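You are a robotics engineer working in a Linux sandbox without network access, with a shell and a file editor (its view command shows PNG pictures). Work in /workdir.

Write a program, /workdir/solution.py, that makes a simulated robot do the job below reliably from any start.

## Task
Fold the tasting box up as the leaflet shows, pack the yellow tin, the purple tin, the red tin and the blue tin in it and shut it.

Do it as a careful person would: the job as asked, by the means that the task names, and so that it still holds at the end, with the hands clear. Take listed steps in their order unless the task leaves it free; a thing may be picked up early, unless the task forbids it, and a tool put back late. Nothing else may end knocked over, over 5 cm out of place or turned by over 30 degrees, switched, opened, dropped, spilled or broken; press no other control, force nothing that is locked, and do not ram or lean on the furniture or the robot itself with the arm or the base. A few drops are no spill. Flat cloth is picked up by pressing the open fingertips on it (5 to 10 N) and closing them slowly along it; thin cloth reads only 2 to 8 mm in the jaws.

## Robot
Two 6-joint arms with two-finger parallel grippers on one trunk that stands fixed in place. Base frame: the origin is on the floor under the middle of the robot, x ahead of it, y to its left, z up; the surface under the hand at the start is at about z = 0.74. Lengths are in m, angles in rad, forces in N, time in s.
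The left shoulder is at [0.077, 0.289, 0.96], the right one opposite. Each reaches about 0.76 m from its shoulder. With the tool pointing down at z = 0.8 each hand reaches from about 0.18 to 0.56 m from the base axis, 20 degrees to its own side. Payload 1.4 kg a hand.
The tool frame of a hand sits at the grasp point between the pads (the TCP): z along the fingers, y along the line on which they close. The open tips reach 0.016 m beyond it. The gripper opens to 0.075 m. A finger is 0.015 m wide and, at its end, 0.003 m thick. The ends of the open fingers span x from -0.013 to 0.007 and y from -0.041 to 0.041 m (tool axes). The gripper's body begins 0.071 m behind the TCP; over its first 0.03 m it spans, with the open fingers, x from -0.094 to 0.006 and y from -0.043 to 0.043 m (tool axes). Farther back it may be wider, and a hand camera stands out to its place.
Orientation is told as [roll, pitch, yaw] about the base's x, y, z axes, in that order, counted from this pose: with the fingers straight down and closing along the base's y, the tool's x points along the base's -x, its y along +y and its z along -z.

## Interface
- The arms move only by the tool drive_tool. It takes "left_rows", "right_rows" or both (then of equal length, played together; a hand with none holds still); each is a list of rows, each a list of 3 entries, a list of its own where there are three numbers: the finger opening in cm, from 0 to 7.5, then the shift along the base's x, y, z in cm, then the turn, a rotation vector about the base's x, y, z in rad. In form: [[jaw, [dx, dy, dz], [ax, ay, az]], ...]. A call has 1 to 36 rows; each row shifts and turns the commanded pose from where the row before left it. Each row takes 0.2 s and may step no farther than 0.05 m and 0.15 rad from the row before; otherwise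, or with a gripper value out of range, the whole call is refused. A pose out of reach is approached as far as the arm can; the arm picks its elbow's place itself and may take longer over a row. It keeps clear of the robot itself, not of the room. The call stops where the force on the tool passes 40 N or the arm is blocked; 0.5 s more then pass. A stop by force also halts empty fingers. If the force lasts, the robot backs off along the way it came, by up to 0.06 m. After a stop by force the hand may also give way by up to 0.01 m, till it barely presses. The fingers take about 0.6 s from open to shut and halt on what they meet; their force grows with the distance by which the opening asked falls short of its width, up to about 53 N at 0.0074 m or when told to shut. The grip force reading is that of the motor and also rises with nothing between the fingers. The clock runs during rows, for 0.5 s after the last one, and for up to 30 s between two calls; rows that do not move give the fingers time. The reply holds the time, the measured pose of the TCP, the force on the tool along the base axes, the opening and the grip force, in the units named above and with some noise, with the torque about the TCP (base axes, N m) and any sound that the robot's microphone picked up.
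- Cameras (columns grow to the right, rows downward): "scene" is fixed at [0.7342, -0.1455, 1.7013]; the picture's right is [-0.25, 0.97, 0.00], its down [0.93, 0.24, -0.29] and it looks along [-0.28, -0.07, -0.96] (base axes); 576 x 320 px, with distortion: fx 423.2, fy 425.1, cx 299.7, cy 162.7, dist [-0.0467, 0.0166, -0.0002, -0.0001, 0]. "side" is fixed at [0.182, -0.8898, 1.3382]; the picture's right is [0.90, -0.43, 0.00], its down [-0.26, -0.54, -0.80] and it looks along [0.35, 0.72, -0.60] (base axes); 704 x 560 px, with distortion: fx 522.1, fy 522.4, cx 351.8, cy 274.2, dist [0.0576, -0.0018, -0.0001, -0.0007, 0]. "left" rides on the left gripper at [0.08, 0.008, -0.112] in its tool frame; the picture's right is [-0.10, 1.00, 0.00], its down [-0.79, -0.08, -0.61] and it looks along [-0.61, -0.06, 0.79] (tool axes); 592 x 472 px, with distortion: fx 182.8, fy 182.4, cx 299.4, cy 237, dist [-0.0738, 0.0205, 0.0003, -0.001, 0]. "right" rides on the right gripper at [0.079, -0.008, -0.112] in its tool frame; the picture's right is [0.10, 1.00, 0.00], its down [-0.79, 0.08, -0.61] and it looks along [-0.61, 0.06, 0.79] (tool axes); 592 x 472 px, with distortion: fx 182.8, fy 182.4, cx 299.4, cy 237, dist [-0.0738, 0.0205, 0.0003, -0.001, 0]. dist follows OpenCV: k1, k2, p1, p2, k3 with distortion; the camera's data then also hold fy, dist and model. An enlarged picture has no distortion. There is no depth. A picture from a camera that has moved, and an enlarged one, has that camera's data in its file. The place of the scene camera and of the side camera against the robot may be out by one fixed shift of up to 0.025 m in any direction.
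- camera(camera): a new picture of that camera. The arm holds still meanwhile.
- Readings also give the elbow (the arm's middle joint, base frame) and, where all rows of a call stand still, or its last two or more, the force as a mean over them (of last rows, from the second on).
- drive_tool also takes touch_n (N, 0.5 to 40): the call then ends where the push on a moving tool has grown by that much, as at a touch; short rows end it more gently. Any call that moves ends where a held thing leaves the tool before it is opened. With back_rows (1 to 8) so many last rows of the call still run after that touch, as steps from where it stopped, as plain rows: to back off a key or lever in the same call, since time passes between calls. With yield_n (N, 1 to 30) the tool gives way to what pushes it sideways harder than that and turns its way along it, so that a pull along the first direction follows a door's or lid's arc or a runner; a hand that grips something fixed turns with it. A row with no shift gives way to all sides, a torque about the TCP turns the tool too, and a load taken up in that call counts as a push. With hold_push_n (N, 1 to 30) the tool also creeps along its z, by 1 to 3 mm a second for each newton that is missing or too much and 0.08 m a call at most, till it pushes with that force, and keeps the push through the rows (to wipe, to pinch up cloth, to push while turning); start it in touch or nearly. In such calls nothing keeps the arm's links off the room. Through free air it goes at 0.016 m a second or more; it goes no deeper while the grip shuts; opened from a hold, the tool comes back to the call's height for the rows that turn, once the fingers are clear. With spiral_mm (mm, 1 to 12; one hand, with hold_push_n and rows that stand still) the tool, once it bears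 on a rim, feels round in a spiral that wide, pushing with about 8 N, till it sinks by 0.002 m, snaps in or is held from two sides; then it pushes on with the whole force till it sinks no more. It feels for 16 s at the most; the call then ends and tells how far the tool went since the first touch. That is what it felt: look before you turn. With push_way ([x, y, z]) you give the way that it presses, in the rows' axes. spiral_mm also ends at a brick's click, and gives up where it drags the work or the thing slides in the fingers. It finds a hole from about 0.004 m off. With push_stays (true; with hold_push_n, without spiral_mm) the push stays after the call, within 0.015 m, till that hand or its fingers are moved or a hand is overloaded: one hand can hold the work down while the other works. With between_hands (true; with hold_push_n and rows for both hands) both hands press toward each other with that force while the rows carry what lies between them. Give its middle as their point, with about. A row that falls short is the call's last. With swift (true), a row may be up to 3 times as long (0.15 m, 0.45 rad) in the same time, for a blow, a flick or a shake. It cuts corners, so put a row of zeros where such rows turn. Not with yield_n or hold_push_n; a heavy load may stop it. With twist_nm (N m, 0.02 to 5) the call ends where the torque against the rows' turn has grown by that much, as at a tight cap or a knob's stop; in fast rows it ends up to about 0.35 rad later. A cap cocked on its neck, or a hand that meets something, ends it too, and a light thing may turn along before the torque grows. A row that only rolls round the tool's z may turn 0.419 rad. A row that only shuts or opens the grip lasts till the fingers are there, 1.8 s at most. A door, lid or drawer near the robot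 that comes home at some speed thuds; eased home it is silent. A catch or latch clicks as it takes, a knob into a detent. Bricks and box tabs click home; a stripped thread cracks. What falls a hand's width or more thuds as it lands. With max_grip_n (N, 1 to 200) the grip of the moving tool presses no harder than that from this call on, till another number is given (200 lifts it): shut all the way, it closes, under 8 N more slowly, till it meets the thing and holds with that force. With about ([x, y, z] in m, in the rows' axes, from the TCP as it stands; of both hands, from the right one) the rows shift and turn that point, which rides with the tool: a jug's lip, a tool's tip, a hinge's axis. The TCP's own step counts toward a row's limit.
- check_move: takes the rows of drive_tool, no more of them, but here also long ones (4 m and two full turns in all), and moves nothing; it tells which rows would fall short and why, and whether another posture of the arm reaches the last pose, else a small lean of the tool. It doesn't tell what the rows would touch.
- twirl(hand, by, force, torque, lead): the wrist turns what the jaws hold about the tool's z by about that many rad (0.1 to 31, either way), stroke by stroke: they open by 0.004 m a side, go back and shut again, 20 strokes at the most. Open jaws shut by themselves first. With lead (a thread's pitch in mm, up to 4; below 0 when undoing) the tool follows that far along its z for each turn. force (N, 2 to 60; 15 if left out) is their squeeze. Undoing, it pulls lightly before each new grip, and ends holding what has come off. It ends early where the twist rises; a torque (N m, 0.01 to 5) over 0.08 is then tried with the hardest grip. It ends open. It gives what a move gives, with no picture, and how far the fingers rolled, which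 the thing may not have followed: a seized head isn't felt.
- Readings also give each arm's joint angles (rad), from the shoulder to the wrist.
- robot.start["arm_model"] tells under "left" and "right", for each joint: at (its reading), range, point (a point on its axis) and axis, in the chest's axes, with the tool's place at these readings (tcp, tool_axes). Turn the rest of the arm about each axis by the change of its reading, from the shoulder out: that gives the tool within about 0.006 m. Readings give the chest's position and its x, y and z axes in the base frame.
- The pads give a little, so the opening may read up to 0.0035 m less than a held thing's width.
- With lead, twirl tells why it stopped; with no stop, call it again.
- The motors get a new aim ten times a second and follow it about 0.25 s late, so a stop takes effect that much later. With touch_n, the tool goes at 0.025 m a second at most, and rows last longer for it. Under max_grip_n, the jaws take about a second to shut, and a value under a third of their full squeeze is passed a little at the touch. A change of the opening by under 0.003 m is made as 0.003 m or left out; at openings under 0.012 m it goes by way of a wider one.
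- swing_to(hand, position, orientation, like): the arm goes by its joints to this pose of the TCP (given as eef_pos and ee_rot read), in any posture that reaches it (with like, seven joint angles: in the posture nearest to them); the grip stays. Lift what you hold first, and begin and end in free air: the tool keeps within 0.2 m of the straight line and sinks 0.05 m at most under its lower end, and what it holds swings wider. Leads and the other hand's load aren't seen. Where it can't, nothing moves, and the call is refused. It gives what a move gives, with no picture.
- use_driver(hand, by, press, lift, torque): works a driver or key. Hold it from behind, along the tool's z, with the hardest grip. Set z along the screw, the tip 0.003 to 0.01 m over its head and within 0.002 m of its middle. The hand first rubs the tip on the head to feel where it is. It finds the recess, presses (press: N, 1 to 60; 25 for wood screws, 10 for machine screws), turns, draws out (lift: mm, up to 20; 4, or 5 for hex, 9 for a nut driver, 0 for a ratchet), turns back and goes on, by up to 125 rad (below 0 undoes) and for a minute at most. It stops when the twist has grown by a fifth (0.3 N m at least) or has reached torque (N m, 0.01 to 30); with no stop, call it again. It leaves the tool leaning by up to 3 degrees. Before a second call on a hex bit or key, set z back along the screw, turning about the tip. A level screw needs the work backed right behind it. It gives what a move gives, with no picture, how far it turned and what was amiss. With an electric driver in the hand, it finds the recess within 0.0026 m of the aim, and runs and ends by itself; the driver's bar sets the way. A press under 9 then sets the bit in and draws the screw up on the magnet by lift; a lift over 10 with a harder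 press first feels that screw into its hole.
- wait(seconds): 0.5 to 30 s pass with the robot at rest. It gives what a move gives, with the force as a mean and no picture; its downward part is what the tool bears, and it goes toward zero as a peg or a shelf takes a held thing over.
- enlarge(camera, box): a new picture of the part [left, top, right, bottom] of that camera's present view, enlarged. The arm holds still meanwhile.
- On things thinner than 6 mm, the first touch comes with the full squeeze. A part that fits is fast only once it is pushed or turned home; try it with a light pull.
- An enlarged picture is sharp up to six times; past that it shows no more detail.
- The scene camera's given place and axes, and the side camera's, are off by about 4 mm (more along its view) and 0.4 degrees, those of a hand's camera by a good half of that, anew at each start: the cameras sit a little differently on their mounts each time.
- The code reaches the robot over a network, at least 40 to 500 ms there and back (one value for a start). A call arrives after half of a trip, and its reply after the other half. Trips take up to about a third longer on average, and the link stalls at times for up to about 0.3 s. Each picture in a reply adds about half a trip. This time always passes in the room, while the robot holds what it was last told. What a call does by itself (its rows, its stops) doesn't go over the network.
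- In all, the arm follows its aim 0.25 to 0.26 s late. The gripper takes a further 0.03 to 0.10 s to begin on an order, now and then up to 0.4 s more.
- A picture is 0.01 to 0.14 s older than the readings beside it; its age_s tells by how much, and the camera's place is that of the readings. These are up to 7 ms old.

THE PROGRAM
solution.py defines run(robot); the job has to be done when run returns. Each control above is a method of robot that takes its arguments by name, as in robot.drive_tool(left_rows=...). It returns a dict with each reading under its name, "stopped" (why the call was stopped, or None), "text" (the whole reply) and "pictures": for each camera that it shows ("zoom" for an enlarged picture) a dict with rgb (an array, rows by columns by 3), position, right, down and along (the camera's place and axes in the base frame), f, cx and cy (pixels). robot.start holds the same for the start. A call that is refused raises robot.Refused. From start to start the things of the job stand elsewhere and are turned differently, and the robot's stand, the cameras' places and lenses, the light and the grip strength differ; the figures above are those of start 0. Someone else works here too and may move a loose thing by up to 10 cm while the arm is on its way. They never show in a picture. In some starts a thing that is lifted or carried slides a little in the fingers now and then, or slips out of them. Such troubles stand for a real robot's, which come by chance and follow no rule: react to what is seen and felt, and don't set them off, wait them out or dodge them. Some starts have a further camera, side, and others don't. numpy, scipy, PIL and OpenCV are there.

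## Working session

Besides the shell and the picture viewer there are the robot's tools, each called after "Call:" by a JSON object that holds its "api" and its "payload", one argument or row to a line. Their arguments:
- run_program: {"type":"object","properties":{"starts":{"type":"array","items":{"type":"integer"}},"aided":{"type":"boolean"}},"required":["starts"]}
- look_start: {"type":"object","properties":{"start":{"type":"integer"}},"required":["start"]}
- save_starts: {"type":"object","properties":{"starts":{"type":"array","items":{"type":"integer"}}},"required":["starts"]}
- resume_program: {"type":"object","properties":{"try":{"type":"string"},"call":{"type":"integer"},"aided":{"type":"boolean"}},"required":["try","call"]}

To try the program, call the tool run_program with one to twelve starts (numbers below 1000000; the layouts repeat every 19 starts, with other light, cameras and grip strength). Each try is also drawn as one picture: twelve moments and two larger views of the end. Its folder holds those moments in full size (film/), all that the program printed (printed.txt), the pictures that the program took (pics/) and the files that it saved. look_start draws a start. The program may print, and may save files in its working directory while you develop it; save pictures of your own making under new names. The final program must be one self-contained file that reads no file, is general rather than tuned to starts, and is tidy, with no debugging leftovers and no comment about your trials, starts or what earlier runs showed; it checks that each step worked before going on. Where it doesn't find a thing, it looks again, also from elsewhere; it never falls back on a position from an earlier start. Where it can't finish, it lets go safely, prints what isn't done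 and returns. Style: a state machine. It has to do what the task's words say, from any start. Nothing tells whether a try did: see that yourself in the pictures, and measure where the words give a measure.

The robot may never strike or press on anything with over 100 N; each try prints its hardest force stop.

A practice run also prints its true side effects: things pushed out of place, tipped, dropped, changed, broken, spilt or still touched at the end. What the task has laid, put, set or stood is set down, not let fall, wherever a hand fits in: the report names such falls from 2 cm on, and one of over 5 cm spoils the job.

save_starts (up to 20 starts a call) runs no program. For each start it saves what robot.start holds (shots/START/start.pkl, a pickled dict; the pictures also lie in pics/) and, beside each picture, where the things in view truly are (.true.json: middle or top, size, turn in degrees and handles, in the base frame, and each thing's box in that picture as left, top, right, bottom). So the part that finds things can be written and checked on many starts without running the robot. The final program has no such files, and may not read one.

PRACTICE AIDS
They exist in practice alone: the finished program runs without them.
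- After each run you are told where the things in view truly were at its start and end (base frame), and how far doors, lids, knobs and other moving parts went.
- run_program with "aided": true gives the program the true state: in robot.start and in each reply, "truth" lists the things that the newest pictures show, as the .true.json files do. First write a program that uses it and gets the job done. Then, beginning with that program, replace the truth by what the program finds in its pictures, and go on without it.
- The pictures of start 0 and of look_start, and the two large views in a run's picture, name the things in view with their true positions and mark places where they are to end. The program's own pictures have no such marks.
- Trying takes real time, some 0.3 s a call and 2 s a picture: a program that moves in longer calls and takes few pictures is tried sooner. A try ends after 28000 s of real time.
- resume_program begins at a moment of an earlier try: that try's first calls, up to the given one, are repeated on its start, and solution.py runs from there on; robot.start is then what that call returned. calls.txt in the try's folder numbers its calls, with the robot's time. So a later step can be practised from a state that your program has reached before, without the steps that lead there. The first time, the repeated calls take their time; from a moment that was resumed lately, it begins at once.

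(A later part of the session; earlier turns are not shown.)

```bash
cd /workdir && cat src/f_poses.py src/g_hands.py
```

```text
# ---------------------------------------------------------------- poses of the hands

LEVEL = -2.5 * DEG
FLAPS = {"right side": (0, 81.5, 50, 1), "left side": (0, -81.5, 50, -1), "inner wall": (134, 10, 52.5, 1),
         "tuck": (-284.5, 0, 42.8, -1)}
PUSHING_GAP = 0.055


def crease_moment(angle):
    """N m that a crease as wide as the box needs to bend to this angle for the first time."""
    return 0.35 * min(angle, 7 * DEG + 0.42 * angle)


def leaning(box, arm, lean):
    """Axes of a hand that closes along the box and leans toward its own end of it by lean (degrees)."""
    return tool_axes(box.u, -np.cos(lean * DEG) * Z - np.sin(lean * DEG) * arm.side * box.u)


def fingertips(box, arm, place, lean):
    """The pose of such a hand with the middle of its tips at a place (mm) of the box."""
    return Pose.of_tip(box.at(*place), leaning(box, arm, lean))


def astride(box, inner, lean, gap):
    """The pose of the left hand over the front wall, open by gap, with its inner fingertip at (u, z); all in mm."""
    R = tool_axes(box.u, -np.cos(lean * DEG) * Z - np.sin(lean * DEG) * box.u)
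    return Pose.of_tip(box.at(inner[0], 0, inner[1]) + R[:, 1] * gap * MM / 2, R)


class Crease:
    """A crease that lies on the table, as a hand straddles it: one finger inside it, the other beyond its flap."""

    def __init__(self, box, name):
        u, v, length, self.flip = FLAPS[name]
        self.box, self.place, self.length = box, box.at(u, v), length * MM
        self.out = PANEL[name].out[0] * box.u + PANEL[name].out[1] * box.v

    def pose(self, inside, height, roll, gap):
        """The inner fingertip stands inside the crease by inside; roll lifts the outer finger."""
        R = turn(roll * np.cross(self.out, Z)) @ tool_axes(self.flip * self.out)
        return Pose.of_tip(self.place - inside * self.out + height * Z + R[:, 1] * self.flip * gap / 2, R)

    def read(self, pose, gap):
        """The inside, height and roll of a pose."""
        tip = pose.tip - pose.R[:, 1] * self.flip * gap / 2 - self.place
        return -tip @ self.out, tip[2], np.arcsin(pose.R[2, 1] * self.flip)

    def finger(self, gap, share=1.0):
        """The inner fingertip in tool axes, or a point that share of the way from the middle to it."""
        return np.array([0, -self.flip * share * gap / 2, TIP])

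    def pushing(self, inside, over):
        """The pose of the right hand with its outer fingertip that far inside a side's crease and over its middle."""
        R = tool_axes(self.flip * self.out, np.sin(25 * DEG) * self.box.u - np.cos(25 * DEG) * Z)
        outer = self.place - 0.015 * self.box.u - inside * self.out + (over + CARD / 2) * Z
        return Pose.of_tip(outer - R[:, 1] * self.flip * PUSHING_GAP / 2, R)

    def reached(self, pose):
        """The inside and over of such a pose."""
        tip = pose.p + pose.R @ self.finger(PUSHING_GAP, -1) - self.place
        return np.array([-tip @ self.out, tip[2] - CARD / 2])

    @staticmethod
    def face(radius, angle):
        """The inside and over of a point on the flap's outer face."""
        return np.array([-radius * np.cos(angle) - CARD / 2 * np.sin(angle), radius * np.sin(angle) - CARD / 2 * np.cos(angle)])


def flap_hold(box, name, angle, flip, lean):
    """The pose of a hand that pinches an ear or a wing at this angle by its rim; it leans toward the flap's end by lean."""
    panel = PANEL[name]
    up, (F, t) = PANEL[panel.parent].out, box.folded({name: angle}).frames()[name]
    out, high = (0.033 - 0.018 * np.tan(lean), 0.007) if "ear" in name else (0.030, 0.028)
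    return Pose.of_tip(F @ (panel.crease + out * panel.out + high * up) + t, F @ tool_axes(flip * Z, -up - np.tan(lean) * panel.out))


def tuck_hold(box):
    """The pose of the right hand as it pinches the tuck from the side."""
    (F, t), panel = box.frames()["tuck"], PANEL["tuck"]
    return Pose.of_tip(F @ (panel.crease + 0.018 * panel.out) + t, F @ tool_axes(Z, -panel.out - Y))


def corner_hold(box, opened, tuck):
    """The left hand astride the tuck's crease, a fingertip on either face, when the lid is open by opened; and its gap."""
    box = box.folded({"lid": np.pi - box.folds["back wall"] - opened, "tuck": tuck})
    upper, lower = box.point("lid", -258.5, 0, 0), box.point("tuck", -310.5, 0, 0)
    closing = unit(lower - upper)
    return Pose.of_tip((upper + lower) / 2, tool_axes(closing, np.cross(box.v, closing))), np.linalg.norm(lower - upper)


def tin_hold(arm, place, yaw, lean):
    """The pose of a hand round a tin; yaw counts from the arm's plane, and the hand leans back toward the arm."""
    ahead = heading(np.arctan2(*(place - arm.root)[1::-1]) + yaw)
    R = tool_axes(np.cross(Z, ahead), np.sin(lean) * ahead - np.cos(lean) * Z)
    return Pose.of_tip(place + 0.02 * Z + 0.009 * R[:, 2], R)


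def gap_to_tins(balls, places):
    least = np.inf
    for place in places:
        beside = np.maximum(np.linalg.norm(balls[:, :2] - place[:2], axis=1) - TIN_RADIUS, 0)
        least = min(least, (np.hypot(beside, np.maximum(balls[:, 2] - place[2] - TIN_HEIGHT, 0)) - balls[:, 3]).min())
    return least


# ---------------------------------------------------------------- where the box has to lie

STAGES = ("right side", "left side", "back ears", "front ears", "front wall", "lid")
WORK, LID_WORK = (0.355, -0.07, 86 * DEG), (0.355, 0.06, 76 * DEG)
HOLDS = {"right side": ((27, 0, 3), 42), "left side": ((27, 45, 3), 42), "back ears": ((55, 40, 3), 35),
         "front ears": ((-32, 15, 3), 20), "front wall": ((-30, 15, 3), 20)}


def stage_poses(body, box, stage):
    """What a stage asks of the arms: (arm, gap, ways), where any one way, a list of poses, will do."""
    left, right = body.arms
    if stage == "lid":
        tuck = Crease(box, "tuck")
        under = [fingertips(box, right, (u, 0, z), lean) for u, z, lean in ((-342, 0, 42), (-342, 65, 40), (-200, 150, 52))]
        return [(right, OPEN, [[tuck.pose(0.019, CARD, roll, OPEN) for roll in (LEVEL, 38 * DEG)]]), (right, 0, [under]),
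                (left, 0, [[astride(box, (63, 39), 0, 30)]])]
    worker, holder = (left, right) if stage.startswith("front") else (right, left)
    needs = [(holder, 0, [[fingertips(box, holder, *HOLDS[stage])]])]
    if stage.endswith("side"):
        crease = Crease(box, stage)
        return needs + [(right, OPEN, [[crease.pose(0.019, CARD, roll, OPEN) for roll in (LEVEL, 23 * DEG)]]),
                        (right, PUSHING_GAP, [[crease.pushing(-0.06, 0), crease.pushing(-0.06, 0.05), crease.pushing(0.03, 0.015)]])]
    if stage.endswith("ears"):
        box = box.folded({"left side": 86 * DEG, "right side": 86 * DEG})
        for hand in ("left", "right"):
            name = "%s %s" % (hand, stage[:-1])
            needs.append((worker, 0.02, [[flap_hold(box, name, angle * DEG, flip, lean * DEG) for angle in (15, 80, 147)]
                                         for flip in (1, -1) for lean in (0, 15)]))
        return needs
    sweep = [astride(box, *step) for step in (((198, 1), 36, 0), ((150, 36), 48, 0), ((66, 89), 55, 50), ((52, 23), 0, 36))]
    inner = [Crease(box, "inner wall").pose(0.016, CARD, roll, OPEN) for roll in (LEVEL, 38 * DEG)]
    return needs + [(left, 0.03, [sweep]), (right, OPEN, [inner])]


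def stage_ease(body, table, box, stage):
    """How well the box lies for a stage: within reach, borne by the table and clear of the leaflet; ample from 1 on."""
    raised = [side for side in STAGES[:2] if STAGES.index(side) < STAGES.index(stage)]
    box = Box(*box.centre[:2], box.yaw, {side: 90 * DEG for side in raised})
    borne = table.margin(box.at(0, 62 if stage == "right side" else 42)) / 0.02
    least = min(1.3, borne, table.gap(np.pad(box.rims(), ((0, 0), (0, 1)))).min() / 0.012)
    for arm, gap, ways in stage_poses(body, box, stage):
        best = -np.inf
        for way in ways:
            if best < least:
                best = max(best, min(min(arm.ease(pose, gap), table.gap(arm.balls(pose, gap)).min() / 0.012) for pose in way))
        least = min(least, best)
    return least


def plan_berths(body, table):
    """For each stage the place of the box; it stays where it is from stage to stage as far as that serves."""
    boxes = [Box(x, y, yaw * DEG) for x in np.arange(0.315, 0.39, 0.01) for y in np.arange(-0.115, -0.03, 0.015)
             for yaw in (82, 86, 90, 94)]
    merits = np.array([[stage_ease(body, table, box, stage) for box in boxes] for stage in STAGES])
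    places = np.array([[*box.centre[:2], 0.2 * box.yaw] for box in boxes])
    apart = np.linalg.norm(places[:, None] - places, axis=2)
    costs = (1.3 - merits) ** 2 + 2 * np.linalg.norm(places - np.multiply(WORK, [1, 1, 0.2]), axis=1)
    moves = 0.7 * (apart > 0) + 3 * apart
    for index in range(len(STAGES) - 2, -1, -1):
        costs[index] += (costs[index + 1] + moves * (3 if STAGES[index + 1] == "lid" else 1)).min(axis=1)
    chosen, berths = costs[0].argmin(), {}
    for stage, cost in zip(STAGES, costs):
        chosen = (cost + moves[chosen] * (3 if stage == "lid" else 1)).argmin()
        berths[stage] = (*boxes[chosen].centre[:2], boxes[chosen].yaw)
    return berths


# ---------------------------------------------------------------- getting about, and moving things

RESTS = {"left": Pose([0.27, 0.3, 0.92], DOWN), "right": Pose([0.3, -0.44, 0.92], DOWN)}
TIN_GRIP, FULL_GRIP, NARROW = 31, 200, 0.058
SLIDING = 0.35


class Hands:
    """Moves that all steps use."""

    def __init__(self, robot):
        self.body = Body(robot)
        self.left, self.right = self.body.arms
        self.eyes, self.table, self.berths, self.held = Eyes(self.body), None, {}, None
        self.tins = self.eyes.tins

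    @property
    def box(self):
        return self.eyes.box

    def expect(self, doubt, angles):
        """These creases should now stand at about these angles (degrees; None for where they were)."""
        for name, angle in angles.items():
            self.eyes.belief.expect(name, self.box.folds[name] / DEG if angle is None else angle, doubt)

    def fold(self, name):
        return self.box.folds[name] / DEG

    def see(self, arm, leeway=0.025):
        """Looks at the box with a hand's camera, or else with the scene camera; it has to be where it was."""
        before = self.box
        if not (self.eyes.look(arm) or self.eyes.look()):
            raise Trouble("the box is not in sight")
        self.eyes.follow_tins()
        shift, yaw = before.distance(self.box)
        if shift > leeway or yaw > 8 * leeway:
            raise Trouble("the box has moved")

    def clearance(self, arm, pose, jaw, above=0.0):
        """The least distance from an arm at a pose to all else, without its parts that are lower than above."""
        balls, other = arm.balls(pose, jaw), self.body.other(arm)
        balls = balls[balls[:, 2] - balls[:, 3] > TABLE + above] if above else balls
        least = min(gap_between(balls, other.balls(other.aim, other.jaw)), gap_to_tins(balls, self.tins.values()),
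                    0.02 * arm.ease(pose, jaw) + 0.015, (balls[:, 2] - balls[:, 3]).min() - TABLE)
        return min(least, self.box.gap(balls), self.table.gap(balls).min()) if self.table else least

    def travel(self, arm, aim, jaw=None):
        """Queues the clearest of some ways to aim."""
        jaw = arm.jaw if jaw is None else jaw

        def way(lift):
            stops = [arm.aim] + [arm.eased(pose.shifted(lift * Z)) for pose in (arm.aim, aim) if lift] + [aim]
            return [pose for start, end in zip(stops, stops[1:]) for pose in arm.joint_path(start, end)]

        best = (np.inf, way(0))
        for lift in (0, 0.03, 0.06, 0.1, 0.15):
            if best[0] > lift / 10 and all(arm.margin(arm.eased(pose.shifted(lift * Z))) > 0 for pose in (arm.aim, aim)):
                poses = way(lift)
                cost = lift / 10 + sum(max(0, 1 - self.clearance(arm, pose, jaw) / 0.02) ** 2 for pose in poses[:-1])
                best = min(best, (cost, poses), key=lambda pair: pair[0])
        return arm.follow(best[1], jaw)

    def hover(self, arm, jaw=None):
        """Takes a hand over its end of the box."""
        self.travel(arm, fingertips(self.box, arm, (130 * arm.side, 0, 118), 13), jaw).go(max_grip_n=FULL_GRIP)

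    def rest(self, arm):
        self.travel(arm, RESTS[arm.name], OPEN).go(max_grip_n=FULL_GRIP)

    @staticmethod
    def land(arm, pose, press, point=TIP * Z):
        arm.to(pose, speed=0.016).to(push=-press * Z, point=point).go()

    @staticmethod
    def lift_off(arm):
        arm.to(push=0).to(arm.aim.back(0.02)).rise(0.06).go()

    def hold_down(self, arm, stage, press):
        pose = fingertips(self.box, arm, *HOLDS[stage])
        self.travel(arm, pose.shifted(0.09 * Z), 0).to(pose.shifted(0.009 * Z), speed=0.08).go(max_grip_n=10)
        self.land(arm, pose, press)
        miss = arm.now.tip - arm.aim.tip
        if miss[2] > 0.015:
            raise Trouble("the %s hand met something over the base" % arm.name)
        arm.by(miss * [0.5, 0.5, 0])

    def let_go(self):
        """Sets down what is held, and takes both hands off the work."""
        for arm in self.body.arms:
            arm.relax()
        if self.held:
            self.set_down()
        for arm in (self.right, self.left):
            try:
                arm.to(jaw=min(OPEN, arm.gap + 0.012), rows=4)
                if self.clearance(arm, arm.aim, arm.jaw) < 0.02:
                    arm.to(arm.eased(arm.aim.back(0.06)), speed=0.06)
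                arm.go(max_grip_n=FULL_GRIP)
                self.rest(arm)
            except Trouble:
                arm.relax()

    # ------------------------------------------------------------ tins

    def holds_tin(self):
        return 0.028 < self.left.gap < 0.054 and self.left.grip > 8

    def set_down(self):
        """Lowers the tin in the left hand onto what is under it."""
        left, self.held = self.left, None
        try:
            while self.holds_tin() and left.aim.tip[2] > TABLE + 0.008 and (left.now.tip - left.aim.tip)[2] < 0.005:
                left.by(-min(0.012, left.aim.tip[2] - TABLE - 0.007) * Z, speed=0.02).go()
        except Trouble:
            left.relax()

    def tin_yaw(self, colour, place, lean, jaw):
        """The merit and the yaw of the best hold round a tin at a place."""
        others = [each for name, each in self.tins.items() if name != colour]
        best = (-np.inf, 0.0)
        for yaw in np.array(sorted(range(-110, 111, 10), key=abs)) * DEG:
            pose, cost = tin_hold(self.left, place, yaw, lean), 0.05 * abs(yaw)
            merit = min(1, self.left.ease(pose, jaw), self.left.ease(pose.shifted(0.072 * Z), jaw)) if 1 - cost > best[0] else -np.inf
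            if merit - cost > max(best[0], -1):
                balls = self.left.balls(pose, jaw)
                merit = min(merit, (self.table.gap(balls).min() - 0.005) / 0.012, gap_to_tins(balls, others) / 0.012,
                            self.box.gap(balls) / 0.011, ((balls[:, 2] - balls[:, 3]).min() - TABLE) / 0.008)
            best = max(best, (merit - cost, yaw))
        return best

    def plan_carry(self, colour, goal):
        """The merit of the best way to take a tin to a goal, with the hand's lean and its first and last yaw."""
        best = (-np.inf, 0.0, 0.0, 0.0)
        for lean in np.array(sorted(range(-30, 51, 5), key=abs)) * DEG:
            cost = 0.3 * abs(lean)
            if 1 - cost > best[0]:
                there, last = self.tin_yaw(colour, goal, lean, NARROW)
                if there - cost > best[0]:
                    here, first = self.tin_yaw(colour, self.tins[colour], lean, 0.07)
                    best = max(best, (min(here, there) - cost, lean, first, last))
        return best

    def seek_tins(self, colours):
        """Looks for tins, from one place after another."""
        missing = set(colours)
        for place in (None, (0.3, 0.25), (0.42, 0.16), (0.34, 0.02), (0.24, 0.36), (0.46, 0.3), (0.36, -0.1)):
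            if place:
                self.travel(self.left, self.left.eased(Pose([*place, 0.92], DOWN)), OPEN).go(max_grip_n=FULL_GRIP)
            for camera in (None, self.left) if place else (None,):
                missing -= set(self.eyes.spot_tins(self.eyes.view(camera), missing))
                if not missing:
                    return
        raise Trouble("the %s tin is not in sight" % min(missing))

    def pick(self, colour, goal):
        """Takes a tin up; gives the hand's lean, its yaw at the goal, and how much higher it holds the tin than meant."""
        left = self.left
        for _ in range(4):
            if colour not in self.tins:
                self.seek_tins([colour])
            planned = self.tins[colour]
            merit, lean, first, last = self.plan_carry(colour, goal)
            if merit < -0.6:
                raise Trouble("the %s tin is out of reach" % colour)
            grasp = tin_hold(left, planned, first, lean)
            self.travel(left, grasp.shifted(0.072 * Z), OPEN).to(grasp.shifted(0.04 * Z)).stay(0.4).go(max_grip_n=FULL_GRIP)
            if not self.eyes.spot_tins(self.eyes.view(left), [colour], 0.4):
                del self.tins[colour]
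            elif np.linalg.norm(self.tins[colour] - planned) < 0.022:
                grasp = tin_hold(left, self.tins[colour], first, lean)
                left.to(grasp.shifted(0.035 * Z), rows=2).to(grasp, jaw=0.07, speed=0.05).go()
                if (left.now.tip - grasp.tip)[2] < 0.009:
                    left.stay(1.2, jaw=0).go(max_grip_n=TIN_GRIP)
                    if self.holds_tin():
                        self.held = self.tins.pop(colour)
                        return lean, last, (left.now.tip - grasp.tip)[2]
                left.stay(0.6, jaw=OPEN).by(0.04 * Z)
            left.rise(0.03).go(max_grip_n=FULL_GRIP)
        raise Trouble("the %s tin could not be gripped" % colour)

    def carry(self, colour, goal, height):
        """Takes a tin to the place that goal gives, this high over the table."""
        left = self.left
        lean, yaw, higher = self.pick(colour, goal())

        def over(rise):
            return tin_hold(left, goal(), yaw, lean).shifted((higher + rise) * Z)

        left.by(height * Z, speed=0.08).swing(over(height - 0.003)).stay(0.4).go(carrying=True)
        if height > 0.06 and self.holds_tin():
            self.see(left, 0.03)
        left.to(over(height - 0.008), rows=2).to(over(0.009), speed=0.05).to(over(0), speed=0.016).to(push=-3 * Z)
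        left.go(carrying=True)
        if not self.holds_tin():
            raise Trouble("the %s tin slipped" % colour)
        if (left.now.tip - left.aim.tip)[2] > 0.016:
            self.eyes.belief.moved(0.005)
            left.to(push=0).to(over(height - 0.003), speed=0.06).stay(0.4).go(carrying=True)
            self.see(left, 0.03)
            left.to(over(0.009), speed=0.05).to(over(0), speed=0.016).to(push=-3 * Z).go(carrying=True)
        self.held, self.tins[colour] = None, goal()
        left.to(push=0, jaw=NARROW, rows=3).by(0.072 * Z, speed=0.07).go(max_grip_n=FULL_GRIP)
        self.eyes.spot_tins(self.eyes.view(left), [colour], 0.4)

    def needed_room(self, stage):
        """Balls over all that the box and the left hand will sweep from a stage on."""
        stages = STAGES[STAGES.index(stage):]
        stops = [self.box] + [self.box.place(*self.berths[each]) for each in stages]
        balls = [self.left.balls(pose, gap) for each, box in zip(stages, stops[1:])
                 for arm, gap, ways in stage_poses(self.body, box, each) if arm is self.left for way in ways for pose in way]
        for start, end in zip(stops, stops[1:]):
            for box in (start.toward(end, share) for share in np.linspace(0, 1, 2 + int(start.distance(end)[0] / 0.02))[1:]):
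                outline = box.rims()
                balls += [np.pad(np.vstack([outline, (outline + box.centre) / 2]) * [1, 1, 0] + TABLE * Z, ((0, 0), (0, 1))),
                          self.left.balls(fingertips(box, self.left, (130, 0, 3), 25), 0)]
        return np.vstack(balls)

    def park(self, colour, needed):
        """Sets a tin down on the table where it is not in the way and can be taken again."""
        places = square_grid(0.2, 0.0125) + [0.41, 0.25, TABLE]
        reach = np.linalg.norm((places - self.left.root)[:, :2], axis=1)
        spare = [self.table.margin(places) - 0.045, self.table.gap(np.pad(places, ((0, 0), (0, 1)))) - 0.065, 0.58 - reach, reach - 0.19,
                 [gap_to_tins(needed, [place]) - 0.024 for place in places],
                 [self.box.gap(np.array([[*place, TIN_RADIUS]])) - 0.02 for place in places]]
        spare += [np.linalg.norm(places - each, axis=1) - 0.075 for name, each in self.tins.items() if name != colour]
        costs = 0.15 * np.linalg.norm(places - self.tins[colour], axis=1) - np.minimum(np.min(spare, axis=0), 0.012) * 4
        best = (-np.inf, None)
        for _ in range(8):
            index = costs.argmin()
            if costs[index] < 0.12 and best[0] < 0.4:
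                best = max(best, (self.plan_carry(colour, places[index])[0], index))
                costs[np.linalg.norm(places - places[index], axis=1) < 0.03] = np.inf
        if best[0] < -0.6:
            return False
        self.carry(colour, lambda: places[best[1]], 0.048)
        return True

    def clear_tins(self, stage):
        """Parks the tins that are in the way of a stage or the later ones."""
        for _ in range(8):
            if len(self.tins) < len(TINS):
                self.seek_tins(set(TINS) - set(self.tins))
            needed = self.needed_room(stage)
            gaps = sorted((gap_to_tins(needed, [place]), colour) for colour, place in self.tins.items())
            if gaps[0][0] > 0.008:
                return
            if gap_between(self.right.balls(self.right.aim, OPEN), RESTS["right"].p[None] @ np.eye(3, 4)) > 0.03:
                self.rest(self.right)
            if not any(self.park(colour, needed) for gap, colour in gaps if gap <= 0.008):
                break
        raise Trouble("there is no room for the tins")

    # ------------------------------------------------------------ the box as a whole

    def drag_track(self, arm, goal, spots):
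        """The merit and the poses of the best fingertip track along which a hand can draw the box to a goal."""
        boxes, best = [self.box.toward(goal, share) for share in np.linspace(0, 1, 9)], (-np.inf, None)
        for rank, (u, lean) in enumerate((u, lean) for lean in (10, 25, 40) for u in spots):
            track = [Pose.of_tip(box.at(u, 0, 3), leaning(boxes[4], arm, lean)) for box in boxes]
            merit = min(1, arm.room([track[0].shifted(0.05 * Z)] + track[::4]), self.clearance(arm, track[0], 0, 0.015) / 0.01,
                        self.table.margin(np.array([track[0].tip, track[-1].tip])).min() / 0.02) - 0.02 * rank
            best = max(best, (merit, track), key=lambda pair: pair[0])
        return best

    def drag(self, goal):
        """Draws the box over the table under the fingertips of both hands, or of the right one where the left falls short."""
        left, right, press = self.left, self.right, 8
        self.travel(left, RESTS["left"].shifted(-0.08 * Y), 0).go(max_grip_n=10)
        tracks = {right: self.drag_track(right, goal, (-170, -115, -230, -45))[1]}
        self.travel(right, tracks[right][0].shifted(0.07 * Z), 0).go(max_grip_n=10)
        merit, track = self.drag_track(left, goal, (115, 150, 50) if self.fold("inner wall") < 5 else (115, 50))
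        if merit > 0.1:
            tracks[left] = track
            self.travel(left, track[0].shifted(0.07 * Z)).go(max_grip_n=10)
        else:
            goal = goal.place(*goal.centre[:2], self.box.yaw)
            tracks[right] = self.drag_track(right, goal, (-45, -115, 0))[1]
        for arm, track in tracks.items():
            arm.to(track[0].shifted(0.07 * Z)).to(track[0].shifted(0.01 * Z), speed=0.08)
        self.body.go()
        for arm, track in tracks.items():
            arm.to(track[0], speed=0.016).to(push=-press * Z)
        self.body.go()
        rows = int(max(track[0].distance(track[1])[0] for track in tracks.values()) / 0.012) + 1
        for arm, track in tracks.items():
            miss, way = (arm.now.tip - track[0].tip) * [1, 1, 0], track[-1].tip - track[-2].tip
            pull = SLIDING * press * way / (np.linalg.norm(way) + 0.5 * MM)
            for pose in track[1:]:
                arm.to(pose.shifted(miss), push=pull - press * Z, rows=rows, speed=np.inf)
        self.eyes.belief.moved(0.008, 3 * DEG, (*goal.centre[:2], goal.yaw))
        self.body.go()
        for arm in tracks:
            arm.to(push=arm.push + arm.shortfall(3) * [1, 1, 0], rows=3)
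        self.body.go()
        for arm in tracks:
            arm.to(arm.now, push=-2 * Z, rows=3).to(push=0).rise(0.1)
        self.body.go()
        self.see(left if left in tracks else right, np.inf)

    def make_room(self, stage):
        """Brings the box to its berth for a stage, with the tins out of the way."""
        for attempt in range(5):
            self.clear_tins(stage)
            goal = self.box.place(*self.berths[stage])
            (shift, yaw), ease = self.box.distance(goal), stage_ease(self.body, self.table, self.box, stage)
            enough = min(0.6, stage_ease(self.body, self.table, goal, stage) - 0.2) - 0.15 * attempt
            if shift < 0.005 and yaw < 1.5 * DEG or ease > enough and shift < 0.016 + 0.003 * attempt and yaw < (4 + attempt) * DEG:
                return
            self.drag(goal)
        raise Trouble("the box could not be brought within reach")
```

```bash
cd /workdir && cat src/h_folds.py
```

```text
# ---------------------------------------------------------------- folding

FRONT = ("front wall", "wall top", "inner wall")
LID = ("back wall", "lid", "tuck")


class Folder(Hands):
    """The strokes that fold the box. A crease keeps about two thirds of its bend, so each is bent far past its place."""

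    def meet_edge(self, crease, inside, gap):
        """Sets the right hand down astride a flat flap and closes it till the outer pad is on the flap's edge."""
        arm, level = self.right, -np.arcsin(CARD / gap) - 1 * DEG
        arm.to(crease.pose(inside, 0.011, level, gap), jaw=gap, speed=0.07).go(max_grip_n=FULL_GRIP)
        miss = inside - crease.read(arm.now, gap)[0]
        self.land(arm, crease.pose(inside + miss / 2, CARD - MM, level, gap), 24, crease.finger(gap, 0.55))
        inside, height, _ = crease.read(arm.now, gap)
        crease.place = crease.place + (height - CARD) * Z
        for gap in np.arange(min(gap - 4 * MM, crease.length + inside + MM), crease.length - 12 * MM, -3.5 * MM):
            arm.to(crease.pose(inside, CARD - MM / 2, level, gap), jaw=gap, point=crease.finger(gap, 0.6), rows=2).go()
            if arm.grip > 3:
                return True
        return False

    def lift_flap(self, name, roll):
        """Lifts a flap off the table: one fingertip pins the card inside the crease while the hand rolls the edge up."""
        arm = self.right
        for attempt in range(5):
            self.travel(arm, arm.eased(Crease(self.box, name).pose(0.02, 0.07, LEVEL, OPEN)), OPEN).go(max_grip_n=FULL_GRIP)
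            self.see(arm)
            if self.fold(name) > 7:
                return
            crease = Crease(self.box, name)
            start = min(19 * MM, OPEN - crease.length - 6 * MM)
            if attempt < 4 and self.meet_edge(crease, start, min(OPEN, crease.length + start + 9 * MM)):
                gap, count = arm.gap, int(0.9 * roll)
                inside = crease.read(arm.now, gap)[0]
                for t in np.arange(1, count + 1) / count:
                    pose = crease.pose(inside - 2 * MM * t, CARD, LEVEL + t * (roll * DEG - LEVEL), gap - 4 * MM * t * (roll / 20) ** 2)
                    arm.to(pose, jaw=crease.length - 10 * MM, push=-24 * Z, point=crease.finger(gap, min(1, 0.7 + 3 * t)))
                arm.stay(1.2).go(max_grip_n=15)
            if attempt < 4:
                inside, _, rolled = crease.read(arm.now, arm.gap)
                arm.to(crease.pose(inside + 4 * MM, CARD + 2 * MM, rolled, OPEN), jaw=OPEN, push=0, rows=3)
                arm.to(arm.eased(crease.pose(start, 0.06, LEVEL, OPEN))).go(max_grip_n=FULL_GRIP)
                self.expect(7, {name: 0.5 * roll})
                self.eyes.belief.moved()
        raise Trouble("the %s stays flat" % name)

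    def push_over(self, name, top):
        """A fingertip of the right hand gets under a side and pushes it up and over, while the left holds the base."""
        arm, holder, crease, rest = self.right, self.left, Crease(self.box, name), self.box.folds[name]
        point, hold, radius = crease.finger(PUSHING_GAP, -1), holder.push, crease.length - 16 * MM

        def step(place, inward, downward, rows=1):
            arm.to(crease.pushing(*place), push=-inward * crease.out - downward * Z, point=point, rows=rows, speed=np.inf)
            holder.to(push=hold + 0.5 * inward * crease.out, rows=rows)

        edge = crease.face(crease.length, rest)[0]
        if rest < 40 * DEG:
            arm.to(crease.pushing(edge - 9 * MM, 0.05)).to(crease.pushing(edge - 9 * MM, 0.01), speed=0.08).go(max_grip_n=FULL_GRIP)
            self.land(arm, crease.pushing(edge - 9 * MM, -2 * MM), 3, point)
            if crease.reached(arm.now)[1] > 0.012:
                raise Trouble("the finger landed on the %s" % name)
            if self.table.margin(arm.aim.p + arm.aim.R @ point) > 0.005:
                crease.place = crease.place + (crease.reached(arm.now)[1] - MM) * Z
            step((edge, 2 * MM), 2, 0, 3)
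            depth = crease.face(crease.length, rest)[1] - 2 * MM
            for angle in np.linspace(rest, np.arcsin(min(1, (radius + depth) / crease.length)), 9)[1:]:
                step(crease.face(crease.length, angle) - [0, depth], 4.5, 0)
        else:
            outside = min(edge, 0) - 12 * MM
            arm.to(crease.pushing(outside, radius + 0.04)).to(crease.pushing(outside, radius), speed=0.08).go(max_grip_n=FULL_GRIP)
        inward = 0.65 * crease_moment(90 * DEG) / radius
        step((-2 * MM, radius), inward, 4, 6)
        arm.go()
        inward -= 0.13 / MM * max(0, crease.reached(arm.now)[0] + 2 * MM)
        for _ in range(6):
            step((12 * MM, radius - MM), inward, 2, 4)
            arm.go()
            got = crease.reached(arm.now)
            if got[0] > 7 * MM:
                break
            inward += 1.2
        inward += 0.13 / MM * (12 * MM - got[0])
        radius = np.hypot(*got)
        first = np.arctan2(got[1], -got[0]) + CARD / 2 / radius
        for angle in np.linspace(first, top, 10)[1:]:
            place, across = crease.face(radius, angle), np.interp(angle, [first, top], [inward, 4])
            downward = np.clip((crease_moment(angle) - across * place[1]) / max(place[0], MM), 2, 18)
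            step(place, across, downward)
        arm.go()
        for _ in range(2):
            got = crease.reached(arm.now)
            place = (got[0], got[0] * np.tan(np.pi - top) - CARD / 2 / np.cos(top))
            downward = np.clip(downward + 0.6 / MM * (got[1] - place[1]), 4, 24)
            step(place, across, downward, 2)
            step(place, across, downward, 7)
            arm.go()
        for share in np.linspace(1, 0, 9)[1:]:
            step(crease.face(radius, 90 * DEG + share * (top - 90 * DEG)), share * across, share * downward)
        arm.by(0.008 * crease.out).by(0.05 * Z).go()

    def raise_side(self, name, top):
        self.travel(self.right, Crease(self.box, name).pushing(-0.037, 0.075), PUSHING_GAP).go(max_grip_n=FULL_GRIP)
        self.hold_down(self.left, name, 28)
        self.see(self.right)
        self.push_over(name, top * DEG)
        self.eyes.belief.moved()
        self.expect(10, {name: 91})
        self.expect(12, {name.replace("side", end): -30 for end in ("front ear", "back ear")})
        self.right.swing(Pose.of_tip(self.box.at(-60, 0, 105), self.right.aim.R))
        self.lift_off(self.left)
        self.see(self.right)

    def swing_flap(self, arm, holds, top, rest, grip):
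        """Pinches a flap, bends it to top, holds it there and lets it go at rest; holds gives the pose for an angle."""
        first, hold = holds
        arm.to(hold(first), jaw=0, rows=6).go(max_grip_n=grip)
        if not 0.0012 < arm.gap < 0.012:
            raise Trouble("the %s hand missed the flap" % arm.name)
        for angle in np.linspace(first, top, int((top - first) / (7 * DEG)) + 2)[1:]:
            arm.to(hold(angle), spin=np.inf)
        arm.stay(4).go()
        for angle in np.linspace(top, rest, 7)[1:]:
            arm.to(hold(angle), spin=0.7)
        arm.stay(0.4, jaw=0.03)

    def fold_ear(self, arm, name, top):
        side, rest = PANEL[name].parent, self.box.folds[name]

        def hold(angle, flip, lean):
            return flap_hold(self.box.folded({side: min(86 * DEG, self.box.folds[side] + 3 * DEG)}), name, angle, flip, lean)

        def merit(way):
            poses = [hold(angle, *way[1:]) for angle in np.linspace(way[0], top, 6)]
            gap = self.box.folded({side: 86 * DEG}).gap(arm.balls(poses[-1], CARD), [side])
            return min(1, arm.room([poses[0].back(0.025)] + poses, 0.02), 1 + gap / 0.004) - (way[0] - rest) / 2

        first, flip, lean = max(((rest + ahead * DEG, flip, lean * DEG) for ahead in (0, 15, 30, 40, 50, 58) for lean in (0, 12, -12, 24)
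                                 for flip in (1, -1)), key=merit)

        def start():
            return Pose.of_tip(flap_hold(self.box, name, self.box.folds[name], flip, lean).tip, hold(first, flip, lean).R)

        self.travel(arm, arm.eased(start().back(0.045)), 0.04 + 0.03 * np.sin(first - rest)).go(max_grip_n=FULL_GRIP)
        self.see(arm)
        arm.to(arm.eased(start().back(0.04))).to(start(), speed=0.06).go()
        self.swing_flap(arm, (first, lambda angle: hold(angle, flip, lean)), top, 88 * DEG, 25)
        arm.to(arm.eased(arm.aim.back(0.025))).rise(0.03).go(max_grip_n=FULL_GRIP)
        self.expect(10, {name: 86})
        self.expect(4, {side: None})
        self.see(self.body.other(arm))

    def roll_front(self):
        """The left hand gets under the inner wall, rolls the front wall up and over, and draws the inner wall in."""
        left = self.left
        self.travel(left, astride(self.box, (190, 60), 38, 0), 0).go(max_grip_n=FULL_GRIP)
        self.see(left)
        box = self.box
        left.to(astride(box, (200, 12), 36, 0), speed=0.08).go()
        self.land(left, astride(box, (198, 1), 36, 0), 2)
        left.to(astride(box, (180, 2), 36, 0), push=-Z - 2 * box.u, speed=0.04)
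        for inner, lean, gap, inward, upward in [
                ((166, 14), 40, 0, 3.5, 0.5), ((150, 36), 48, 0, 3.5, 0.6), ((128, 62), 55, 25, 3.3, 0.5), ((101, 80), 55, 50, 2.8, -0.8),
                ((66, 87), 55, 50, 2, -0.5), ((43, 68), 42, 56, 3, -3), ((39, 53), 24, 52, 3, -5), ((42, 38), 8, 47, 2, -6),
                ((52, 23), 0, 36, 0, -6)]:
            left.to(astride(box, inner, lean, gap), jaw=gap * MM, push=upward * Z - inward * box.u, speed=0.04, spin=0.35)
        left.stay(0.6).go()
        for inner, lean, gap, upward in [((59, 19), 0, 26, -3), ((62, 18), 0, 21, 0), ((66, 18), -1, 17, 2)]:
            left.to(astride(box, inner, lean, gap), jaw=gap * MM, push=upward * Z, rows=5).go()
        for grip in (7, 12, 20):
            left.to(astride(box, (72, 18), 0, 10), jaw=0, push=0, rows=8).go(max_grip_n=grip)
        thickness = left.gap
        left.to(jaw=0.03, rows=4).to(left.aim.back(0.052)).go(max_grip_n=FULL_GRIP)
        return 0.0065 < thickness < 0.013

    def press_wall_top(self, along):
        """Presses the inner wall down with the shut fingertips, so far (mm) along the wall from its middle."""
        left, shift = self.left, along * MM * self.box.v
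        left.to(astride(self.box, (75, 70), 0, 0).shifted(shift), jaw=0, rows=5)
        left.to(astride(self.box, (75, 60), 0, 0).shifted(shift), speed=0.05).go(max_grip_n=10)
        self.land(left, astride(self.box, (75, 54), 0, 0).shifted(shift), 4)
        left.to(push=-12 * Z, rows=4).to(push=-23 * Z, rows=6).stay(0.6).go()
        left.to(push=0).to(left.aim.back(0.02)).go()

    def hold_front(self):
        """The left hand pinches the front wall and holds the box down by it."""
        left = self.left
        if left.grip > 15 and 0.005 < left.gap < 0.014:
            return
        self.travel(left, astride(self.box, (63, 78), 0, 30), 0.03).go(max_grip_n=FULL_GRIP)
        self.see(left)
        left.to(astride(self.box, (63, 70), 0, 30)).to(astride(self.box, (63, 39), 0, 30), speed=0.05).stay(1.2, jaw=0).go(max_grip_n=40)
        if not 0.005 < left.gap < 0.014:
            raise Trouble("the left hand missed the front wall")
        left.by((left.now.tip - left.aim.tip) * [1, 1, 0], push=-10 * Z).go()

    def watch_lid(self):
        self.travel(self.right, self.right.eased(fingertips(self.box, self.right, (-280, 0, 230), 25)), OPEN).go(max_grip_n=FULL_GRIP)
        self.see(self.right)

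    def slide(self, berth):
        """Moves the box by its front wall."""
        left = self.left
        for attempt in range(4):
            shift, yaw = self.box.distance(self.box.place(*berth))
            if shift < 0.012 + 0.003 * attempt and yaw < (4 + attempt) * DEG:
                return
            self.rest(self.right)
            self.hold_front()
            box, goal, grip = self.box, self.box.place(*berth), left.aim
            left.to(push=-Z)
            for each in (box.toward(goal, share) for share in np.arange(1, 7) / 6):
                pose = grip.turned((each.yaw - box.yaw) * Z, box.centre).shifted(each.centre - box.centre)
                left.to(pose, push=1.2 * unit(goal.centre - box.centre) - Z, speed=0.05)
            self.eyes.belief.moved(0.008, 3 * DEG, berth)
            left.to(push=-Z, rows=3).go()
            left.by((left.now.tip - left.aim.tip) * [1, 1, 0], push=-10 * Z).go()
            self.watch_lid()
        raise Trouble("the box could not be brought within reach")

    def raise_lid(self):
        """The right hand gets under the tuck, lifts the lid and bends it and the back wall up."""
        right, box = self.right, self.box

        def under(angle, radius, lean):
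            return fingertips(box, right, (-81.5 - radius * np.cos(angle * DEG), 0, 1.5 + radius * np.sin(angle * DEG)), lean)

        def on_lid(wall, lid, along, off=0):
            point = box.folded({"back wall": wall * DEG, "lid": lid * DEG}).point("lid", -131.5 - along, 0, -2 - off)
            return Pose.of_tip(point, leaning(box, right, 52))

        def push(wall, lid, along, rub=0.0):
            slope, force = (wall + lid) * DEG, crease_moment(wall * DEG) / (along * MM + 0.05 * np.cos(lid * DEG))
            return force * ((np.sin(slope) + rub * np.cos(slope)) * box.u + (np.cos(slope) - rub * np.sin(slope)) * Z)

        self.travel(right, under(14, 270, 40), 0).to(under(2.5, 261, 42), speed=0.08).go(max_grip_n=10)
        self.land(right, under(0, 260, 42), 2)
        right.to(under(0.2, 228, 45), push=box.u - Z, speed=0.04)
        for step in [(5, 4, 172), (12, 10, 172), (21, 17, 172), (30, 25, 172), (38, 32, 170), (35, 35, 110, 0.8), (33, 37, 55, 0.8)]:
            right.to(on_lid(*step[:3]), push=push(*step), speed=0.07)
        for step in [(50, 36, 55), (66, 37, 55), (81, 38, 55)]:
            right.to(on_lid(*step), push=push(*step), speed=0.05)
        right.stay(3).go()
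        right.to(on_lid(62, 27, 55), push=push(25, 27, 55), speed=0.05).to(on_lid(44, 17, 55, 8), push=0, speed=0.05)
        right.to(right.aim.back(0.11)).to(right.eased(fingertips(box, right, (-300, 0, 150), 45))).go()
        self.expect(5, {"back wall": 20, "lid": 41, "tuck": None})
        self.watch_lid()

    def fold_wing(self, name):
        right, box, rest = self.right, self.box, self.box.folds[name]

        def reach(way):
            """How good a way is, and how far it bends the wing."""
            first, flip, lean = way
            last, least = rest, 1
            for angle in np.linspace(first, 157 * DEG, 16):
                pose = flap_hold(box, name, angle, flip, lean)
                merit = min(right.room([pose, right.eased(pose.back(0.07))] if angle == first else [pose], 0.02),
                            1 + box.gap(right.balls(pose, CARD), ["lid"]) / 0.004)
                if merit < 0.1:
                    break
                last, least = angle, min(least, merit)
            return last + 0.2 * least - 0.5 * (first - rest) - 0.2 * abs(lean - 24 * DEG), last

        first, flip, lean = way = max(((rest + ahead * DEG, flip, lean * DEG) for ahead in (0, 15, 30) for lean in (0, 12, 24)
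                                       for flip in (1, -1)), key=reach)
        top = reach(way)[1]
        if top < first + 20 * DEG:
            raise Trouble("the %s is out of reach" % name)

        def hold(angle):
            return flap_hold(self.box, name, angle, flip, lean)

        def start():
            return Pose.of_tip(hold(self.box.folds[name]).tip, hold(first).R)

        self.travel(right, right.eased(start().back(0.085)), 0.06).to(right.eased(start().back(0.045))).go(max_grip_n=FULL_GRIP)
        self.see(right)
        right.to(right.eased(start().back(0.04))).to(start(), speed=0.06).go()
        rest = max(rest, 0.63 * (top - 12 * DEG))
        self.swing_flap(right, (first, hold), top, rest, FULL_GRIP)
        right.to(right.eased(right.aim.back(0.04))).to(right.eased(right.aim.back(0.05))).go()
        self.expect(5, {name: rest / DEG})
        self.expect(3, {"back wall": None, "lid": None})
        self.expect(12, {"tuck": 5})
        self.see(right)

    def press_front(self):
        """The left hand holds the box down by the top of the front wall, leaning out of the lid's way."""
        left = self.left
        if left.push[2] < -20:
            return
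        if left.grip > 15 and left.gap > 0.005:
            left.to(push=0).stay(0.4, jaw=0.03).by(0.03 * Z)
        else:
            self.travel(left, astride(self.box, (85, 85), 40, 30), 0.03).go(max_grip_n=FULL_GRIP)
            self.see(left)
        left.to(astride(self.box, (74, 62), 50, 0), jaw=0).go(max_grip_n=10)
        self.land(left, astride(self.box, (74, 47), 50, 0), 25)

    def fold_tuck(self):
        right = self.right
        self.travel(right, right.eased(tuck_hold(self.box).back(0.06)), 0.06).go(max_grip_n=FULL_GRIP)
        self.see(right)
        box = self.box
        first = np.array([box.folds[name] for name in LID])
        top, rest = np.array([*(first[:2] - 11 * DEG), 104 * DEG]), np.array([*first[:2], 55 * DEG])
        right.to(right.eased(tuck_hold(box).back(0.04))).to(tuck_hold(box), speed=0.06).stay(1.2, jaw=0).go(max_grip_n=40)
        if not 0.0012 < right.gap < 0.012:
            raise Trouble("the right hand missed the tuck")
        for angles in np.linspace(first, top, 13)[1:]:
            right.to(tuck_hold(box.folded(dict(zip(LID, angles)))), spin=0.5)
        right.stay(1).go()
        for angles in np.linspace(top, rest, 7)[1:]:
            right.to(tuck_hold(box.folded(dict(zip(LID, angles)))), spin=0.5)
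        right.stay(0.4, jaw=0.04).to(right.eased(right.aim.back(0.045))).rise(0.03).go(max_grip_n=FULL_GRIP)
        self.expect(6, {"tuck": 55})
        self.expect(4, {"back wall": None, "lid": None})
        self.watch_lid()

    def raise_back(self):
        """The shut right hand gets under the back wall and stands it up."""
        right, box = self.right, self.box

        def under(u, z):
            return fingertips(box, right, (u, 0, z), 58)

        self.travel(right, right.eased(under(-290, 120)), 0).to(under(-200, 38)).to(under(-155, 10), speed=0.06).go(max_grip_n=10)
        self.land(right, under(-148, 0), 2)
        right.to(under(-122, 1), push=1.5 * box.u - Z, speed=0.04)
        for u, z, forward, upward in [(-116, 13, 2.5, 1.2), (-108, 28, 3.8, 1.5), (-96, 38, 5, 1), (-85, 40, 6.5, 0)]:
            right.to(under(u, z), push=forward * box.u + upward * Z, rows=5)
        right.stay(3).to(under(-100, 38), push=2 * box.u, rows=4).to(under(-120, 30), push=0, rows=3).to(under(-160, 45)).go()
        self.expect(4, {"back wall": 48, "lid": None})

    def bring_lid_over(self):
        """The lower finger of the right hand holds the back wall up while the upper one tips the lid over the box."""
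        right, box, gap = self.right, self.box, 0.07

        def behind(wall, lean):
            R = leaning(box, right, lean)
            return Pose.of_tip(box.folded({"back wall": wall * DEG}).point("back wall", -121.5, 0, 0) + R[:, 1] * gap / 2, R)

        right.to(behind(51, 77).back(0.05), jaw=gap).go(max_grip_n=FULL_GRIP)
        for wall, lean, forward, upward in [(51, 77, 0.5, 0), (62, 76, 2.2, 0), (74, 72, 4, 0), (86, 62, 6, -0.5), (90, 48, 7, -1),
                                            (90, 35, 7, -2)]:
            right.to(behind(wall, lean), push=forward * box.u + upward * Z, point=np.array([0, -gap / 2, TIP]), speed=0.03, spin=0.3)
        right.stay(0.4).to(behind(85, 37), push=1.5 * box.u - 2 * Z, point=np.array([0, 0.01, TIP]), rows=4).go()
        self.eyes.belief.moved()
        self.expect(2, {"back wall": 86, "tuck": None})
        self.expect(5, {"lid": 69})

    def tuck_in(self):
        """The left hand bends the tuck in past the front wall and presses the lid down."""
        left, right = self.left, self.right
        left.to(push=0).to(left.aim.back(0.05), speed=0.05).to(astride(self.box, (110, 125), 40, 60), jaw=0.06).go(max_grip_n=FULL_GRIP)
        self.see(left)
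        box = self.box
        opened = 180 - self.fold("back wall") - self.fold("lid")
        if not 12 < opened < 42:
            raise Trouble("the lid did not come over")
        pose, gap = corner_hold(box, opened * DEG, box.folds["tuck"])
        left.to(pose.back(0.03), jaw=gap).to(pose.back(0.006), speed=0.06).to(pose, speed=0.02).go()
        high = np.clip(opened, 22, 28)
        for lid, tuck, push in [(high, 70, 2), (high, 83, 3.5), (high, 96, 4.5), (high, 110, 5), (high - 5, 110, 5), (15, 108, 5), (11, 105, 5)]:
            pose, gap = corner_hold(box, lid * DEG, tuck * DEG)
            left.to(pose, jaw=gap, push=-push * (box.u + np.tan(lid * DEG) * Z) - Z, rows=6)
            right.to(push=0.9 * push * box.u - 2 * Z, point=np.array([0, -0.01, TIP]), rows=6)
            self.body.go()
        u, _, z = (box.folded({"lid": 169 * DEG - box.folds["back wall"]}).point("lid", -258.5, 0, 0) - box.centre) @ box.frames()[None][0] / MM
        left.to(astride(box, (u, z), 25, 42), jaw=0.042, push=-box.u - 2 * Z, point=np.array([0, -0.02, TIP]), rows=5)
        right.to(push=box.u - 2 * Z, rows=5)
        left.to(astride(box, (u + 2, 53), -8, 42), push=-5 * Z, rows=10).to(push=-12 * Z).stay(3).go()
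        right.to(push=0).to(right.aim.back(0.04), speed=0.04).rise(0.06).go()
        left.to(push=0).to(left.aim.back(0.03), speed=0.04).rise(0.06).go()
```

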